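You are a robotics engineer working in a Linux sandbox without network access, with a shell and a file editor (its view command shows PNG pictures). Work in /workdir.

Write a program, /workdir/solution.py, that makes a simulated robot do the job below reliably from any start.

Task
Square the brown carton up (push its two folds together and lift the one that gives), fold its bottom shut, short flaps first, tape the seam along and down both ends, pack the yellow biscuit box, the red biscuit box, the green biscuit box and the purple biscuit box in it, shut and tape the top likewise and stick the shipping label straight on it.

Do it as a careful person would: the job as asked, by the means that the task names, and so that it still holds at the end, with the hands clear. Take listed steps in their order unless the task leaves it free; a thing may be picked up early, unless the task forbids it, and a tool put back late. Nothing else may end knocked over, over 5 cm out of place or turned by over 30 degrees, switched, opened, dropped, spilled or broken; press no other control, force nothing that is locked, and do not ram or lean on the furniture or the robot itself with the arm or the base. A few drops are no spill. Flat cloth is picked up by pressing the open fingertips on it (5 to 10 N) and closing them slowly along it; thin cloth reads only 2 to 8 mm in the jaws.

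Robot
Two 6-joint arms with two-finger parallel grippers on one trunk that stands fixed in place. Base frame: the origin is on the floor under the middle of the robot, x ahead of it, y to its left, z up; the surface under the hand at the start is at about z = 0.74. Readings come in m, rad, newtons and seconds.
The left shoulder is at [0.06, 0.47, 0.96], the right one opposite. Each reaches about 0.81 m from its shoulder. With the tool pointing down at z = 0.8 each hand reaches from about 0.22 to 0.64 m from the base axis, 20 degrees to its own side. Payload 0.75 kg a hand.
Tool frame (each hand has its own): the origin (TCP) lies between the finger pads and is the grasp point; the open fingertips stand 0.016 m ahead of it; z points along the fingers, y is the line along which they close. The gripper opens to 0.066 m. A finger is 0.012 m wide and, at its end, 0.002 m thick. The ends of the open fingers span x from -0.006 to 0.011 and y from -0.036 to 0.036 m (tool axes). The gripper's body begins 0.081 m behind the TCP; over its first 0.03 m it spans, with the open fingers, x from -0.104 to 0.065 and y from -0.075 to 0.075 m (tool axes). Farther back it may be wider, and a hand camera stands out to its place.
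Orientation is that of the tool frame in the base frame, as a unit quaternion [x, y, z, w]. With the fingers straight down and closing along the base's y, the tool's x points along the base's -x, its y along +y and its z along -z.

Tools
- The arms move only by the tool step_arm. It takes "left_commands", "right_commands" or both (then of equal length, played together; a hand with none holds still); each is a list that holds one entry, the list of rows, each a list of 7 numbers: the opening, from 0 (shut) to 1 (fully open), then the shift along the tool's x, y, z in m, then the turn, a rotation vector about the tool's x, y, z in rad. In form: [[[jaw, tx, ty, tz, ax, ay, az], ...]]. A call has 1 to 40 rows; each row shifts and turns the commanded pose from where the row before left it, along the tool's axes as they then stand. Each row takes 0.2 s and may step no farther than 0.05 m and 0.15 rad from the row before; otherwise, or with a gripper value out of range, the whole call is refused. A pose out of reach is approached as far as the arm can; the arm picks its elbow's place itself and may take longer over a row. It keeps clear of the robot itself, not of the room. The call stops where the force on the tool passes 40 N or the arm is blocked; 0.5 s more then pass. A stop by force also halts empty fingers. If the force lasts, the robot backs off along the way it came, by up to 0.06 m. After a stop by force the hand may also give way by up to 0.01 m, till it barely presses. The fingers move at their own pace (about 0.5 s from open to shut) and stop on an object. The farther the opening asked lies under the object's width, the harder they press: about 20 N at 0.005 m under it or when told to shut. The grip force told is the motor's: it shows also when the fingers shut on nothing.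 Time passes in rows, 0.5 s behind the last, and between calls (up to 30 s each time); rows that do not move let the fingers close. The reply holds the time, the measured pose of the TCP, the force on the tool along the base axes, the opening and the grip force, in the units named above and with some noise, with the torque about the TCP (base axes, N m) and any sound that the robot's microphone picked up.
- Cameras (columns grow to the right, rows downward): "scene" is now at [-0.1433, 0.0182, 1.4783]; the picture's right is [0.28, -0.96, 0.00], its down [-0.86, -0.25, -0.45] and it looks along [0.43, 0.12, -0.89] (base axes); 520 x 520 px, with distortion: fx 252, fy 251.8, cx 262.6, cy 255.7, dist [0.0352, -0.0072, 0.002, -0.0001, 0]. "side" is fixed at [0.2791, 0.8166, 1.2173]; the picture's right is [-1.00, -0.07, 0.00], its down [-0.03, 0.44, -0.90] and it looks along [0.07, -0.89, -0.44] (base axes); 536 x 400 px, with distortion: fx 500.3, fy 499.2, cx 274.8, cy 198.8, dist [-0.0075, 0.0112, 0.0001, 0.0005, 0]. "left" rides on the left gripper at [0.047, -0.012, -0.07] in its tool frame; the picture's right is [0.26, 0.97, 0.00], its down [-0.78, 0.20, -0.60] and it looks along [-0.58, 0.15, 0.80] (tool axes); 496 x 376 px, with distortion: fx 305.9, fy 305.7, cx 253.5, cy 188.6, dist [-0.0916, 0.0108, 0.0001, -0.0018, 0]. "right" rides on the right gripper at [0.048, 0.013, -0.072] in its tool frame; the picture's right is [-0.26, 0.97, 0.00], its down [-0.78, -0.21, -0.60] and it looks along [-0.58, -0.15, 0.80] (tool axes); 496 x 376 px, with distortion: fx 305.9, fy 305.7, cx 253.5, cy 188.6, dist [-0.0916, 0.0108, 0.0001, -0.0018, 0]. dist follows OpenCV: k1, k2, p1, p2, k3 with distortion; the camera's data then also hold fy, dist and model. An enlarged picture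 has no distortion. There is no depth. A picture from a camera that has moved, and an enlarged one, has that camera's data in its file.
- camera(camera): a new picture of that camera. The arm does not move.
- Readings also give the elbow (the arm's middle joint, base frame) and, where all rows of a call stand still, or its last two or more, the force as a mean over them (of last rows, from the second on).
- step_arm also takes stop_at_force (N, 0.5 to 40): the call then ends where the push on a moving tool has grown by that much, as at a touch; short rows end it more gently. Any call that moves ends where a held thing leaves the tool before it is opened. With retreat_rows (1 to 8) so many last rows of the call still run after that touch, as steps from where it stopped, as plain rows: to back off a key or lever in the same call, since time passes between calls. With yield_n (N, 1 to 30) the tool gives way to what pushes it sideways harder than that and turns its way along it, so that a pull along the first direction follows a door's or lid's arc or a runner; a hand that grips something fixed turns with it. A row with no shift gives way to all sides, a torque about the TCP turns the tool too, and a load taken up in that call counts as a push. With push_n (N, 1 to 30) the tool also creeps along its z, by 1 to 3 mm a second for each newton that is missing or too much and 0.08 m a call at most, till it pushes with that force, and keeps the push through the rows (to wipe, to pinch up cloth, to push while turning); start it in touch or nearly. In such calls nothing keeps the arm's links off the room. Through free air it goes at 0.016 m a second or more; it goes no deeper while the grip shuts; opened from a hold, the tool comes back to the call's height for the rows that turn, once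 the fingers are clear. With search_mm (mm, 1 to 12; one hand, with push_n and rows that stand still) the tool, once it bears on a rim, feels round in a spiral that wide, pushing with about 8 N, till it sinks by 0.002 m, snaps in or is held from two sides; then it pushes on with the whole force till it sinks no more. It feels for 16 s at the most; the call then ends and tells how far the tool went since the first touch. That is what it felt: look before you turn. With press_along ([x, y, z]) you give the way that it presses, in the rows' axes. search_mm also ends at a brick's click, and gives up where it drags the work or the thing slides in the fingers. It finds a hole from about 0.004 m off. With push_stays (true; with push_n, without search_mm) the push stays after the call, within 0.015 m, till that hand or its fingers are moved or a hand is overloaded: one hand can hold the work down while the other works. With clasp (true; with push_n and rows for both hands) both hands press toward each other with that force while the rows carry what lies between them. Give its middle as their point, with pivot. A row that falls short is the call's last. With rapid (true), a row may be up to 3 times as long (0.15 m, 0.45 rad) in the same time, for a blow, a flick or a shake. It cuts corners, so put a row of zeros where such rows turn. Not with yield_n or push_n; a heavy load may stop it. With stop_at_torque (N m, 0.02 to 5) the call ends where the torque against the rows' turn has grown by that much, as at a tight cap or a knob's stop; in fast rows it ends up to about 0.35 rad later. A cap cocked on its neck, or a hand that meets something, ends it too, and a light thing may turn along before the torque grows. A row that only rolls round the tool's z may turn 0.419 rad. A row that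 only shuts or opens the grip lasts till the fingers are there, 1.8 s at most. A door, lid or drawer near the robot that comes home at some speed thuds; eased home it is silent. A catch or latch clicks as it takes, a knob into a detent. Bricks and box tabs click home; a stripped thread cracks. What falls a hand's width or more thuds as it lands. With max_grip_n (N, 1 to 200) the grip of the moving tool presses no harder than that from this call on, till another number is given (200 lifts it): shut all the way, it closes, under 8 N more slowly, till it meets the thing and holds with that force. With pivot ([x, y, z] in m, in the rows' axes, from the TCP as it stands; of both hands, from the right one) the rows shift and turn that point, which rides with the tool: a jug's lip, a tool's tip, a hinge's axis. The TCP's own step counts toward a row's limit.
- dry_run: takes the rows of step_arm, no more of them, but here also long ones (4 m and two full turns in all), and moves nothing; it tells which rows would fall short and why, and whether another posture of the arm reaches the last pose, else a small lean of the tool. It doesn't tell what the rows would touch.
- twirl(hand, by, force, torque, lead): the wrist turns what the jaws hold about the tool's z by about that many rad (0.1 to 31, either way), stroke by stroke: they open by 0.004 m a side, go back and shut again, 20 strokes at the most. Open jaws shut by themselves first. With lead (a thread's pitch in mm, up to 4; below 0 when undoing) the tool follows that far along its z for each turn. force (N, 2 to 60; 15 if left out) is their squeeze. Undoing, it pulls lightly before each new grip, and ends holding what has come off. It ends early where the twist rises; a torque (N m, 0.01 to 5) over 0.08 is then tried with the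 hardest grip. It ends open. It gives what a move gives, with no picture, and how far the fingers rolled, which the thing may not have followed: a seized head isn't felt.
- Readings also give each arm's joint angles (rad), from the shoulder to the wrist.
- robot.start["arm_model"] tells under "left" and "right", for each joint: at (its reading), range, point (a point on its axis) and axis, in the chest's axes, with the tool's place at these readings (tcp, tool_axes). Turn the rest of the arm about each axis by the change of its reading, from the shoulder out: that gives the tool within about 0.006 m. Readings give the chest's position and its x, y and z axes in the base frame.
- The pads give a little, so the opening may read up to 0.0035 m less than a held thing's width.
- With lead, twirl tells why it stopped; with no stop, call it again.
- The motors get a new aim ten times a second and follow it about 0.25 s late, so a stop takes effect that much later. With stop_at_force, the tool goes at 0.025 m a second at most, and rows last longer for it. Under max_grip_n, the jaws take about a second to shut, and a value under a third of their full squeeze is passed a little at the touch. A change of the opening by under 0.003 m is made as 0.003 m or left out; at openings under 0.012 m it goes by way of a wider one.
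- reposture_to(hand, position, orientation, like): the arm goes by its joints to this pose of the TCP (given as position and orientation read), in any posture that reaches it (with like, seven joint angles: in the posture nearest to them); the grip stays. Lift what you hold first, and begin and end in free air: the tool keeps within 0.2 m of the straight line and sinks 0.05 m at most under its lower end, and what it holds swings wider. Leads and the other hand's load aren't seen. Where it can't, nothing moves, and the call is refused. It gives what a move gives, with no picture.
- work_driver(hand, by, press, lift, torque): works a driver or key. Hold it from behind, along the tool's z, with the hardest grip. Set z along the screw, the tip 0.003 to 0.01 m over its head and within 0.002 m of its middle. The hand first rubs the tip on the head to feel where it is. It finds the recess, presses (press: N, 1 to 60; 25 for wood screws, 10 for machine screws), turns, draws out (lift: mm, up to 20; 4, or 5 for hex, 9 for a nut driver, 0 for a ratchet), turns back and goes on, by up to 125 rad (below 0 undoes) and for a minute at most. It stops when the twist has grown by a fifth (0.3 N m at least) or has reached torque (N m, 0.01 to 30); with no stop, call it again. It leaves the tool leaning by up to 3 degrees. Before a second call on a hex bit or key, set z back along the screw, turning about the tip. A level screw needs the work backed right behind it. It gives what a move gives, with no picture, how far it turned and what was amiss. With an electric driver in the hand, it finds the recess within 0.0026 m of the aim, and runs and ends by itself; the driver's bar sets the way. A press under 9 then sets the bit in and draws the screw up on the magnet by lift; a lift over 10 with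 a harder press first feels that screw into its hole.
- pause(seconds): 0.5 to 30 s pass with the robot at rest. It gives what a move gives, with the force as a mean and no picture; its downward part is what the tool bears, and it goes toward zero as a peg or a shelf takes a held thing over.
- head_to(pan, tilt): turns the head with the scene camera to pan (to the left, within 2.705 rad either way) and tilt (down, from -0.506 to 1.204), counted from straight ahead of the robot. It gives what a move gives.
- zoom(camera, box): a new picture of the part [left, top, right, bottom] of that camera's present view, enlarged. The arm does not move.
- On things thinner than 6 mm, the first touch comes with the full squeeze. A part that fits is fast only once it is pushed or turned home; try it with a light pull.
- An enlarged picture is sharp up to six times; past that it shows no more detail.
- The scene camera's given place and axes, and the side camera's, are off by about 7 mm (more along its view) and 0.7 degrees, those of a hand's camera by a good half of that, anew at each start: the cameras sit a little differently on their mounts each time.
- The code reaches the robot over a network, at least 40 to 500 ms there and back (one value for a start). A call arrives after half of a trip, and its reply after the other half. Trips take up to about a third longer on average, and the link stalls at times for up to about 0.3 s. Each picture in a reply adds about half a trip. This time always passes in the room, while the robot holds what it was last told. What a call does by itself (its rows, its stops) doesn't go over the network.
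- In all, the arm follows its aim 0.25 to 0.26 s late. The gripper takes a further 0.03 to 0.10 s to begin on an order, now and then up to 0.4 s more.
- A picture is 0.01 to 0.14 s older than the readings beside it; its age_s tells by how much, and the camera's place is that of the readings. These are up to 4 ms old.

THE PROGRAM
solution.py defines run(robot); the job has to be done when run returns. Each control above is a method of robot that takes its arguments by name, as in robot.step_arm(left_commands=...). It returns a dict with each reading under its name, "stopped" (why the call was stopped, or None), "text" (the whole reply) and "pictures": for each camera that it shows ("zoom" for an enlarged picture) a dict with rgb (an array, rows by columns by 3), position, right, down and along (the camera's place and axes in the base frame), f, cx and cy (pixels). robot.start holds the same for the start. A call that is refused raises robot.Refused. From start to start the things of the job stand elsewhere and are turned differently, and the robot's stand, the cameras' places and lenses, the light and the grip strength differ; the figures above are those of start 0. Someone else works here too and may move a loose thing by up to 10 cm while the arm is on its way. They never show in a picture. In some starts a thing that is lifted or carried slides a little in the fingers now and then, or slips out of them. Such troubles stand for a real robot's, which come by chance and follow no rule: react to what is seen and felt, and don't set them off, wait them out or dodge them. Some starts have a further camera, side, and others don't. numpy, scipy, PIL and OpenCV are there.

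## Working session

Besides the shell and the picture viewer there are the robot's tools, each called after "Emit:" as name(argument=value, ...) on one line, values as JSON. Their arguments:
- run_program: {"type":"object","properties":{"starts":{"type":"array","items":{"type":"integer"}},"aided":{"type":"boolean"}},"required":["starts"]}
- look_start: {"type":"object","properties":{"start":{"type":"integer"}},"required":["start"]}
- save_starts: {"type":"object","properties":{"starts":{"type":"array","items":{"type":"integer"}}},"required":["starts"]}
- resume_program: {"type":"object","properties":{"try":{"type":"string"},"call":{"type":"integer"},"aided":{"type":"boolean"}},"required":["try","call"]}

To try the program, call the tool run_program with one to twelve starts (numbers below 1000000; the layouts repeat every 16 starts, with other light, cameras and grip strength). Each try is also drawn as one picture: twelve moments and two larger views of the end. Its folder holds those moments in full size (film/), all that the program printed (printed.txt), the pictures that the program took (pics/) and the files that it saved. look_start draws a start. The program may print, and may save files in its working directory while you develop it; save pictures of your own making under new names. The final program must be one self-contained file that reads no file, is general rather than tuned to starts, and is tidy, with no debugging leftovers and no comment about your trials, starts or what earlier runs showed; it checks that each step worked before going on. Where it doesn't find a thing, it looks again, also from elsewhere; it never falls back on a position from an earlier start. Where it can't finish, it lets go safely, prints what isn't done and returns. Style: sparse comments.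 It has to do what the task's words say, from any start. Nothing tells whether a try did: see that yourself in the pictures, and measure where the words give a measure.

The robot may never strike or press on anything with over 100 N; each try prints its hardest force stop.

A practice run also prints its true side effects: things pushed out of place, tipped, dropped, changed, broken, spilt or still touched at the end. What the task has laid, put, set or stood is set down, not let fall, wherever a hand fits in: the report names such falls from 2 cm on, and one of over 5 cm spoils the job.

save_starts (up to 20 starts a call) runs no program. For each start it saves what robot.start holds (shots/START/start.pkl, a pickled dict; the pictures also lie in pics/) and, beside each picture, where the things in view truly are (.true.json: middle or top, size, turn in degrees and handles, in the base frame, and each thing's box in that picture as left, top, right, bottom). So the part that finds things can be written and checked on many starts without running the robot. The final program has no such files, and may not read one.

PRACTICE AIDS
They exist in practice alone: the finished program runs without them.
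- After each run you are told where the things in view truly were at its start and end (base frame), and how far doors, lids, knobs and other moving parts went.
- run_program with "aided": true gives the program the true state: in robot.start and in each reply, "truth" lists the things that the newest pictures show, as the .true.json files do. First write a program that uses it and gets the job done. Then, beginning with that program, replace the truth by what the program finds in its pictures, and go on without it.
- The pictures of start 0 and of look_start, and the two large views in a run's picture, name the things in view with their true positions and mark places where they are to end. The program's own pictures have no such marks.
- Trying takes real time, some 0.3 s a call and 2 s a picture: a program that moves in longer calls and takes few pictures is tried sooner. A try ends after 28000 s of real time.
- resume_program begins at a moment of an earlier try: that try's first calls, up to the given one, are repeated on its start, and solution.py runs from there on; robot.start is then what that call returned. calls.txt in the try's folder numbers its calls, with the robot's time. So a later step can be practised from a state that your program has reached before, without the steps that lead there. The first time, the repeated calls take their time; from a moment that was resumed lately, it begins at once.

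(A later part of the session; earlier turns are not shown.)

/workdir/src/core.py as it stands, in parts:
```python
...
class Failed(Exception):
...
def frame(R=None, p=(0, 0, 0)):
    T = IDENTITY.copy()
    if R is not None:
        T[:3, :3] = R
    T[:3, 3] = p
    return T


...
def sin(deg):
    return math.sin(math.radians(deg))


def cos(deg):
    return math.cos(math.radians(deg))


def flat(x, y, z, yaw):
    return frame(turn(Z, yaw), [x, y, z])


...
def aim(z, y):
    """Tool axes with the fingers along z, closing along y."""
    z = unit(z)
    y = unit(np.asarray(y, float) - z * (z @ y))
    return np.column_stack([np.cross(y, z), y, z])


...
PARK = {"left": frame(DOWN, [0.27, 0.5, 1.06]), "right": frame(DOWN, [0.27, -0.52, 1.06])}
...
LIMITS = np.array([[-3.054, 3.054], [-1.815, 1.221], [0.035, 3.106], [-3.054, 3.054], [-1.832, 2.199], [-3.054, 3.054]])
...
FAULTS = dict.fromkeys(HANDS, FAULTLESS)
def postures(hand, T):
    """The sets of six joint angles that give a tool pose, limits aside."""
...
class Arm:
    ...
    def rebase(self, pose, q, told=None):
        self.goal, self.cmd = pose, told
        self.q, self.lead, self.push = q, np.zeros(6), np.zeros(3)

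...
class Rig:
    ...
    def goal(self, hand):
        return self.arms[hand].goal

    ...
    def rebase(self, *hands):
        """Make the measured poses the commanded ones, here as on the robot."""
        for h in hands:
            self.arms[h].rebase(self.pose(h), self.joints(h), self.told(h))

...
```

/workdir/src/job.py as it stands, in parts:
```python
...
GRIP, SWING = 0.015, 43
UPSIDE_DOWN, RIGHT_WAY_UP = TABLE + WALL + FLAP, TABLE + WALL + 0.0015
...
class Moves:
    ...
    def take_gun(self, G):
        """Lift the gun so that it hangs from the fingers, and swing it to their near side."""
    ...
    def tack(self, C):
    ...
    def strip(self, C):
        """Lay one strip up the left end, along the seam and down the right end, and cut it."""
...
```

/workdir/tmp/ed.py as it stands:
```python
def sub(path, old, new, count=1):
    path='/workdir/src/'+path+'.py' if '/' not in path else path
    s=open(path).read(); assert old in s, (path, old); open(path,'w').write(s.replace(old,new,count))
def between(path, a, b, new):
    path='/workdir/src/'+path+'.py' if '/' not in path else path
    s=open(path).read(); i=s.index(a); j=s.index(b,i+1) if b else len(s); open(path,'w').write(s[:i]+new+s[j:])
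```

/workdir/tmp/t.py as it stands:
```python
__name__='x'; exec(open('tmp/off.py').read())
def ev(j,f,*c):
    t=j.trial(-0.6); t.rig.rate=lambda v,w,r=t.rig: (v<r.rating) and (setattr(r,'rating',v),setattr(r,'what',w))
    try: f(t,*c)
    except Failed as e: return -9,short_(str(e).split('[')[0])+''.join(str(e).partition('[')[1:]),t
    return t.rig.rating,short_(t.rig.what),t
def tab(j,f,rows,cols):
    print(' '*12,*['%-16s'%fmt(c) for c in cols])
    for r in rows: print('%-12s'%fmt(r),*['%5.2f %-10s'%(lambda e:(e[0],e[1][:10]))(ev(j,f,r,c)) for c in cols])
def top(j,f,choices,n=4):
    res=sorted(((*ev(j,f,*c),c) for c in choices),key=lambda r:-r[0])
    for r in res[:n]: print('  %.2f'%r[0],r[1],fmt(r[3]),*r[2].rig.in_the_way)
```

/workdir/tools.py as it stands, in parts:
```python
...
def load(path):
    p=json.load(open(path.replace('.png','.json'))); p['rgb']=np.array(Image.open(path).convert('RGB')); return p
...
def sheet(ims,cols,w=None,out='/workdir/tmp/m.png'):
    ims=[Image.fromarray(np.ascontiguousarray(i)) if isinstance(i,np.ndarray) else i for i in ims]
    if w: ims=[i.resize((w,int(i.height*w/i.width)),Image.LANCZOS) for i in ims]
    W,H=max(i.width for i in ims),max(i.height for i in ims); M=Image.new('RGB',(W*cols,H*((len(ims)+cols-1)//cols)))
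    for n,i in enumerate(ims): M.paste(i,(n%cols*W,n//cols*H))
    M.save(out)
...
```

```bash
cd /workdir; cut -c1-190 runs/082_start7/log.txt
```

```text
## step 0 finding the things try 0 call 0 t=0 real=0
  12 see gun [0.434 -0.378 -1.01] 0.71 err [3 -0] -0
  14 see feeder [0.491 0.141 23.1] 0.60 true [0.49, 0.141, 0.815] -67.0 0
  24 see carton [0.327 -0.0112 -6.67] 0.79 ?
  26 see board [0.65 -0.197 -7.96] 0.51 
  102 see gun [0.434 -0.378 -1] 0.71 err [3 -0] -0
  103 see feeder [0.491 0.141 23.1] 0.60 true [0.49, 0.141, 0.815] -67.0 0
  108 see carton [0.327 -0.0112 -6.67] 0.79 ?
  110 see board [0.65 -0.197 -7.97] 0.51 
  align left 11 0.54 [5.17 -1.53 3.48] [-0.225 -0.459 -0.814 0.461 -1.14 -0.123 0.275 0.0567 0.184 -0.858 -0.199 0.6 -0.0943 -0.216 -0.184 -1.5 -1.04 -0.0902]
  align left 11 0.473 [5.17 -1.53 3.48] [-0.185 -0.386 -0.808 0.395 -1.27 -0.133 0.299 0.123 0.188 -0.857 -0.209 0.616 -0.0931 -0.239 -0.185 -1.5 -1.07 -0.092]
  align right 9 0.69 [2.55 -1.21 -4.65] [-0.345 0.314 0.38 -0.524 -0.491 0.483 1.22 0.195 -0.0423 -1.84 -0.385 -2.14 -0.297 0.496 0.14 -0.171 -0.442 -0.218]
  align right 9 0.512 [2.55 -1.21 -4.65] [-0.507 0.325 0.158 -0.49 -0.546 0.47 1.18 0.202 -0.0682 -1.84 -0.382 -2.19 -0.383 0.38 0.0856 -0.268 -0.401 -0.222]
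## step 1 squaring the carton try 0 call 111 t=163 real=119
  116 see carton [0.327 -0.0113 -6.67] 0.79 ?
  rated rehearse 0.88 [(0.335 -0.011 0)]
  130 see carton [0.335 -0.00939 -1.37] 0.78 ?
  147 push 0.026 [0.0002 0.0007]: lag [-6 -22 6] [-2 28 10] o 0.0 65.9 0.338 -0.013 -1 th2 tilt4 z0.759 
  149 20: lag [-8 -14 2] [-7 20 5] o 0.0 65.9 0.341 -0.015 -1 th2 tilt7 z0.767 
!! 151 step_arm stopped in row 7 (left hand): the force on the tool passed its limit at 43 N (the readings are from  
!! TROUBLE 151 stopped in row 7 (left hand): the force on the tool passed its limit at 43 N (the readings are from after the  ['square_up', 'open_up', 'square']
## step 1 squaring the carton try 1 call 159 t=285 real=185
  164 see carton [0.341 -0.0132 -2.02] 0.75 ?
  rated rehearse 0.88 [(0.335 -0.013 0)]
  rated square 0.54 [(0.341 -0.013 -2) 0.09 -0.025 0]
  181 push 0.026 [0.0004 0.0011]: lag [-9 -21 6] [-5 28 8] o 0.0 65.9 0.347 -0.018 -2 th12 
  183 20: lag [-12 -13 2] [-5 16 4] o 0.0 65.9 0.349 -0.020 -2 th19 
  185 (30, 45): lag [-15 -18 2] [-2 10 3] o 0.0 65.9 0.350 -0.033 -3 th41 
  187 (60, 75): lag [-7 -10 6] [-3 7 -2] o 0.0 65.9 0.343 -0.085 -1 th84 tilt5 z0.819 
  189 (82, 88): lag [-7 -12 10] [-5 -4 -12] o 0.0 65.9 0.344 -0.097 0 th100 tilt9 z0.826 
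  191 (95, 102): lag [-2 -5 8] [-2 0 -6] o 0.0 65.5 0.343 -0.112 2 th108 
  193 (108, 113): lag [-1 -2 4] [-1 3 -1] o 0.0 65.5 0.344 -0.118 2 th121 
  195 away: lag [1 -1 -1] [-1 2 -0] o 0.0 65.5 0.344 -0.118 2 th121 
  197 over: lag [1 -2 -1] [-3 2 -4] o 0.0 65.5 0.347 -0.107 1 th135 
  203 see carton [0.347 -0.109 1.28 91.8] 0.72 ?
## step 2 standing it bottom up try 0 call 203 t=374 real=260
  204 see confirm yellow [0.00119 -0.00478 -0.22] 0.61 76 
  206 see confirm green [0 0 0] 0.00 0 
  208 see carton [0.347 -0.109 1.27 91.9] 0.72 ?
  rated stand 0.78 [(0.290 0.005 0) 35]
  217 pinched: lag [-2 0 -1] [-1 -1 -1] o 2.3 2.3 0.355 -0.107 1 th90 
  225 see carton [0.291 0.0174 1.23 91.8 0.426 0.161 -2.02 0.67] 0.79 ?
## step 3 folding the bottom try 0 call 225 t=418 real=285
  230 see carton [0.291 0.0174 1.25 91.8 0.771 0.164 -2.22 0.643] 0.79 ?
  239 short over: lag [-3 7 -9] [-1 -7 -8] o 0.0 0.0 0.286 0.017 1 th88 fb-6 lb142 rb142
  246 see carton [0.286 0.0137 0.729 91.9 2.18 79.7 -5.07 81.7] 0.81 ?
  rated rehearse 1.00 [(0.320 -0.030 24)]
  256 pinched: lag [-2 1 0] [-1 -2 -0] o 2.3 2.3 0.287 0.014 0 th89 lb86 rb85
  259 slid: lag [-1 0 0] [1 -2 -0] o 2.3 2.3 0.350 -0.025 19 th88 lb86 rb85
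  261 bent: lag [-2 1 -8] [-6 -2 -9] o 4.3 4.7 0.352 -0.026 19 th88 bb73 fb73 rb91
  270 see carton [0.317 -0.0307 23.4 90.6 40.1 83.8 39.1 88.5] 0.80 ?
## step 4 taping the bottom try 0 call 270 t=587 real=369
  271 see confirm yellow [0.00101 -0.00506 0.518] 0.47 67 
  275 see carton [0.317 -0.0307 23.3 90.5 40.2 84.5 40.3 89.4] 0.80 ?
  276 see gun [0.434 -0.378 -0.995] 0.70 err [3 -0] 0
  285 pressed: lag [-3 1 -4] [4 -2 1] o 42.9 26.5 0.319 -0.031 23 th90 
  287 see carton [0.318 -0.0303 23 89.7 90.1 90.2 86.7 90] 0.72 0.319 -0.031 23 th90 
  298 hanging: lag [-2 1 -4] [4 3 3] o 42.9 21.8 0.319 -0.031 23 th90  roller [-25 -442 -44] lean 14
  300 swung: lag [-2 1 -4] [4 5 6] o 42.9 21.8 0.319 -0.031 23 th90  roller [-107 -392 -9] lean 1
  302 held 0.57 err [2 -2 -1] psi 37
  304 held 0.64 err [-1 -1 -2] psi 37
  306 poised (-0.04, 0.045, -10): lag [-2 1 -4] [2 -0 1] o 42.9 21.8 0.319 -0.031 23 th90  roller [-2 -39 45] lean -10
  308 (-0.025, 0.016, -8): lag [-2 1 -4] [1 1 3] o 42.9 21.8 0.319 -0.031 23 th90  roller [-2 -23 14] lean -9
   310 heard: rip
  310 (-0.025, 0.012, -8): lag [-2 1 -4] [1 1 -1] o 42.9 21.8 0.319 -0.031 23 th90 lb92 rb92 roller [0 -24 14] lean -8
   312 heard: rip
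  312 (-0.085, 0.012, -8): lag [-2 0 -4] [2 0 -1] o 42.9 21.8 0.319 -0.031 23 th90 bb91 fb91 lb93 rb93 roller [-3 -81 14] lean -9
  314 (-0.085, 0.03, -10): lag [-2 1 -4] [-3 1 3] o 42.9 21.8 0.319 -0.031 23 th90 bb91 fb91 lb93 rb93 roller [0 -87 28] lean -10
   316 heard: snap
  316 (-0.15, 0.09, -20): lag [-2 1 -4] [-3 3 1] o 42.9 21.8 0.319 -0.031 23 th90 bb91 fb91 lb93 rb93 roller [0 -154 90] lean -20
  rated pin_and_strip -0.60 None
!! TROUBLE 317 the hands have no room for it ['tape', 'choose']
  324 swung back: lag [4 -5 -3] [1 -0 10] o 42.9 21.8 0.318 -0.031 23 th90  roller [43 -480 -43] lean 18
  326 nose: lag [4 -5 -4] [-2 -6 -2] o 42.9 21.8 0.318 -0.031 23 th90  roller [51 -479 -137] lean 20
  328 half: lag [4 -6 -4] [-4 -1 -0] o 42.9 21.8 0.318 -0.031 23 th90  roller [44 -480 -134] lean 31
  330 laid: lag [4 -6 -4] [-2 -4 -0] o 42.9 21.8 0.318 -0.031 23 th90 
## step 4 taping the bottom try 1 call 334 t=695 real=445
  335 see confirm yellow [0.000991 -0.00502 0.393] 0.49 67 
  339 see carton [0.318 -0.0307 22.8 90.1 88.9 90.2 84 90] 0.73 ?
  340 see gun [0.427 -0.38 -6.87] 0.70 err [2 -0] 0
  350 pressed: lag [2 2 -4] [-1 -0 -4] o 42.9 52.6 0.319 -0.031 23 th90 
  352 see carton [0.318 -0.0303 22.9 89.7 90 90.3 92.3 90] 0.73 0.319 -0.031 23 th90 
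  363 hanging: lag [3 3 -4] [2 3 -1] o 42.9 21.8 0.319 -0.031 23 th90  roller [-39 -448 -40] lean 17
  365 swung: lag [3 4 -4] [3 6 1] o 42.9 21.8 0.319 -0.031 23 th90  roller [-100 -396 -3] lean 1
  367 held 0.56 err [2 -3 -2] psi 36
  369 held 0.63 err [1 0 -2] psi 37
  372 poised (-0.04, 0.045, -10): lag [3 4 -4] [-1 1 1] o 42.9 21.8 0.319 -0.031 23 th90  roller [-1 -42 46] lean -10
  374 (-0.025, 0.016, -8): lag [3 4 -4] [-3 2 -1] o 42.9 21.8 0.319 -0.031 23 th90  roller [5 -29 19] lean -8
   376 heard: rip
  376 (-0.025, 0.012, -8): lag [3 4 -4] [-2 2 -1] o 42.9 21.8 0.319 -0.031 23 th90  roller [2 -29 14] lean -8
   378 heard: rip
  378 (-0.085, 0.012, -8): lag [3 4 -4] [1 -2 -1] o 42.9 21.8 0.319 -0.031 23 th90  roller [-1 -81 14] lean -9
  380 (-0.085, 0.03, -10): lag [3 4 -4] [-3 1 4] o 42.9 21.8 0.319 -0.031 23 th90  roller [-1 -90 28] lean -9
   382 heard: snap
  382 (-0.15, 0.09, -20): lag [3 4 -4] [-1 1 -1] o 42.9 21.8 0.319 -0.031 23 th90  roller [3 -153 93] lean -20
  rated pin_and_strip -0.60 None
!! TROUBLE 383 the hands have no room for it ['tape', 'choose']
  390 swung back: lag [8 -17 -3] [-1 -1 5] o 42.9 21.8 0.318 -0.031 23 th90  roller [44 -480 -38] lean 18
  392 nose: lag [8 -17 -4] [-3 -5 -4] o 42.9 21.8 0.318 -0.031 23 th90  roller [48 -479 -139] lean 19
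  394 half: lag [8 -18 -4] [-4 -2 -4] o 42.9 21.8 0.318 -0.031 23 th90  roller [41 -479 -134] lean 30
  396 laid: lag [8 -18 -4] [-5 -3 -1] o 42.9 21.8 0.318 -0.031 23 th90 
## step 4 taping the bottom try 2 call 400 t=808 real=526
!! CRASH SystemError('stop') [('carry_out', 1985), ('job_note', 2095)]
```

```bash
cd /workdir && cat >> tmp/t.py <<'E'
def resume(path):
    calls,n,job,faults=pickle.load(open('/workdir/runs/'+path,'rb')); FAULTS.update(faults); return job
def grip_at(psi): return frame(aim([cos(psi), 0, sin(psi)], Y), [GRIP, 0, 0]) @ frame(None, [-0.004, 0, -0.012])
E
cat > tmp/q.py <<'E'
exec(open('tmp/t.py').read())
j=resume('082_start7/cp4.pkl')
def f(t,D,psi):
    t.rig.arms['left'].rebase(PARK['left'],postures('left',PARK['left'])[0])
    t.take_gun(t.G); t.grip=grip_at(psi); t.tack(D); t.strip(D)
def g(t,D,psi):
    try: f(t,D,psi)
    except Failed as e:
        import traceback; fr=[x for x in traceback.extract_tb(e.__traceback__) if x.name in('strip','tack')][0]
        T=t.rig.goal('right'); q=t.rig.arms['right'].q; k=np.argmin(np.minimum(q-LIMITS[:,0],LIMITS[:,1]-q))
        raise Failed(f'{fr.lineno%100} J{k+1} {q[4]:.1f}')
tab(j,g,[flat(x,y,UPSIDE_DOWN,w) for w in (24,30,36) for x,y in ((.32,-.03),(.32,-.06),(.34,-.03),(.30,-.05))],(31,35,39,43,47,51))
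tab(j,g,[flat(x,y,RIGHT_WAY_UP,w) for w in (24,30,36) for x,y in ((.37,-.03),(.37,0.0),(.35,-.03))],(31,35,39,43,47,51))
print([i+1 for i,l in enumerate(src.split('\n')) if 'def strip' in l], FAULTS['right'][1])
E
python3 tmp/q.py | sed 's/  */ /g'; python3 - <<'E'
exec(open('/workdir/tools.py').read())
fs=sorted(glob.glob('/workdir/runs/082_start7/v*.jpg')); print(len(fs))
pick=[f for f in fs if any(k in f for k in ('0204_conf','0026_board','0149','0183','0189','0302_held'))]
sheet([Image.open(f) for f in pick],3,520)
E
```

```text
 31 35 39 43 47 51 
(0.320 -0.030 24) -9.00 34J31.7 -9.00 35J31.7 1.00 1.00 1.00 1.00 
(0.320 -0.060 24) 1.00 1.00 1.00 1.00 1.00 1.00 
(0.340 -0.030 24) -9.00 34J31.7 -9.00 34J31.6 -9.00 35J31.5 1.00 1.00 1.00 
(0.300 -0.050 24) 1.00 1.00 1.00 1.00 1.00 1.00 
(0.320 -0.030 30) -9.00 35J31.6 1.00 1.00 1.00 1.00 1.00 
(0.320 -0.060 30) 1.00 1.00 1.00 1.00 1.00 1.00 
(0.340 -0.030 30) -9.00 35J31.6 1.00 1.00 1.00 1.00 1.00 
(0.300 -0.050 30) 1.00 1.00 1.00 1.00 1.00 1.00 
(0.320 -0.030 36) 1.00 1.00 1.00 1.00 1.00 1.00 
(0.320 -0.060 36) 1.00 1.00 1.00 1.00 1.00 1.00 
(0.340 -0.030 36) 1.00 1.00 1.00 1.00 1.00 1.00 
(0.300 -0.050 36) 1.00 1.00 1.00 1.00 1.00 1.00 
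 31 35 39 43 47 51 
(0.370 -0.030 24) 1.00 1.00 1.00 1.00 1.00 1.00 
(0.370 0.000 24) -9.00 34J21.5 -9.00 34J31.5 1.00 1.00 1.00 1.00 
(0.350 -0.030 24) 1.00 1.00 1.00 1.00 1.00 1.00 
(0.370 -0.030 30) 1.00 1.00 1.00 1.00 1.00 1.00 
(0.370 0.000 30) -9.00 35J31.5 1.00 1.00 1.00 1.00 1.00 
(0.350 -0.030 30) 1.00 1.00 1.00 1.00 1.00 1.00 
(0.370 -0.030 36) -0.98 R/board -0.99 R/board -0.65 R/board 0.05 R/board 0.84 R/board 1.00 
(0.370 0.000 36) -0.99 R/board -0.99 R/board -0.99 R/board -0.86 R/board -0.26 R/board 0.36 R/board 
(0.350 -0.030 36) -0.73 R/board -0.27 R/board 0.40 R/board 1.00 1.00 1.00 
[1527] [ 0.021 0.004 -0.001 -0.064 -0.013 -0.076]
114
```

```bash
cd /workdir && wc -l src/*.py
```

```text
   390 src/core.py
   131 src/dev.py
    23 src/exp.py
   162 src/eye.py
   596 src/job.py
   301 src/plan.py
   212 src/room.py
   338 src/sight.py
  2153 total
```

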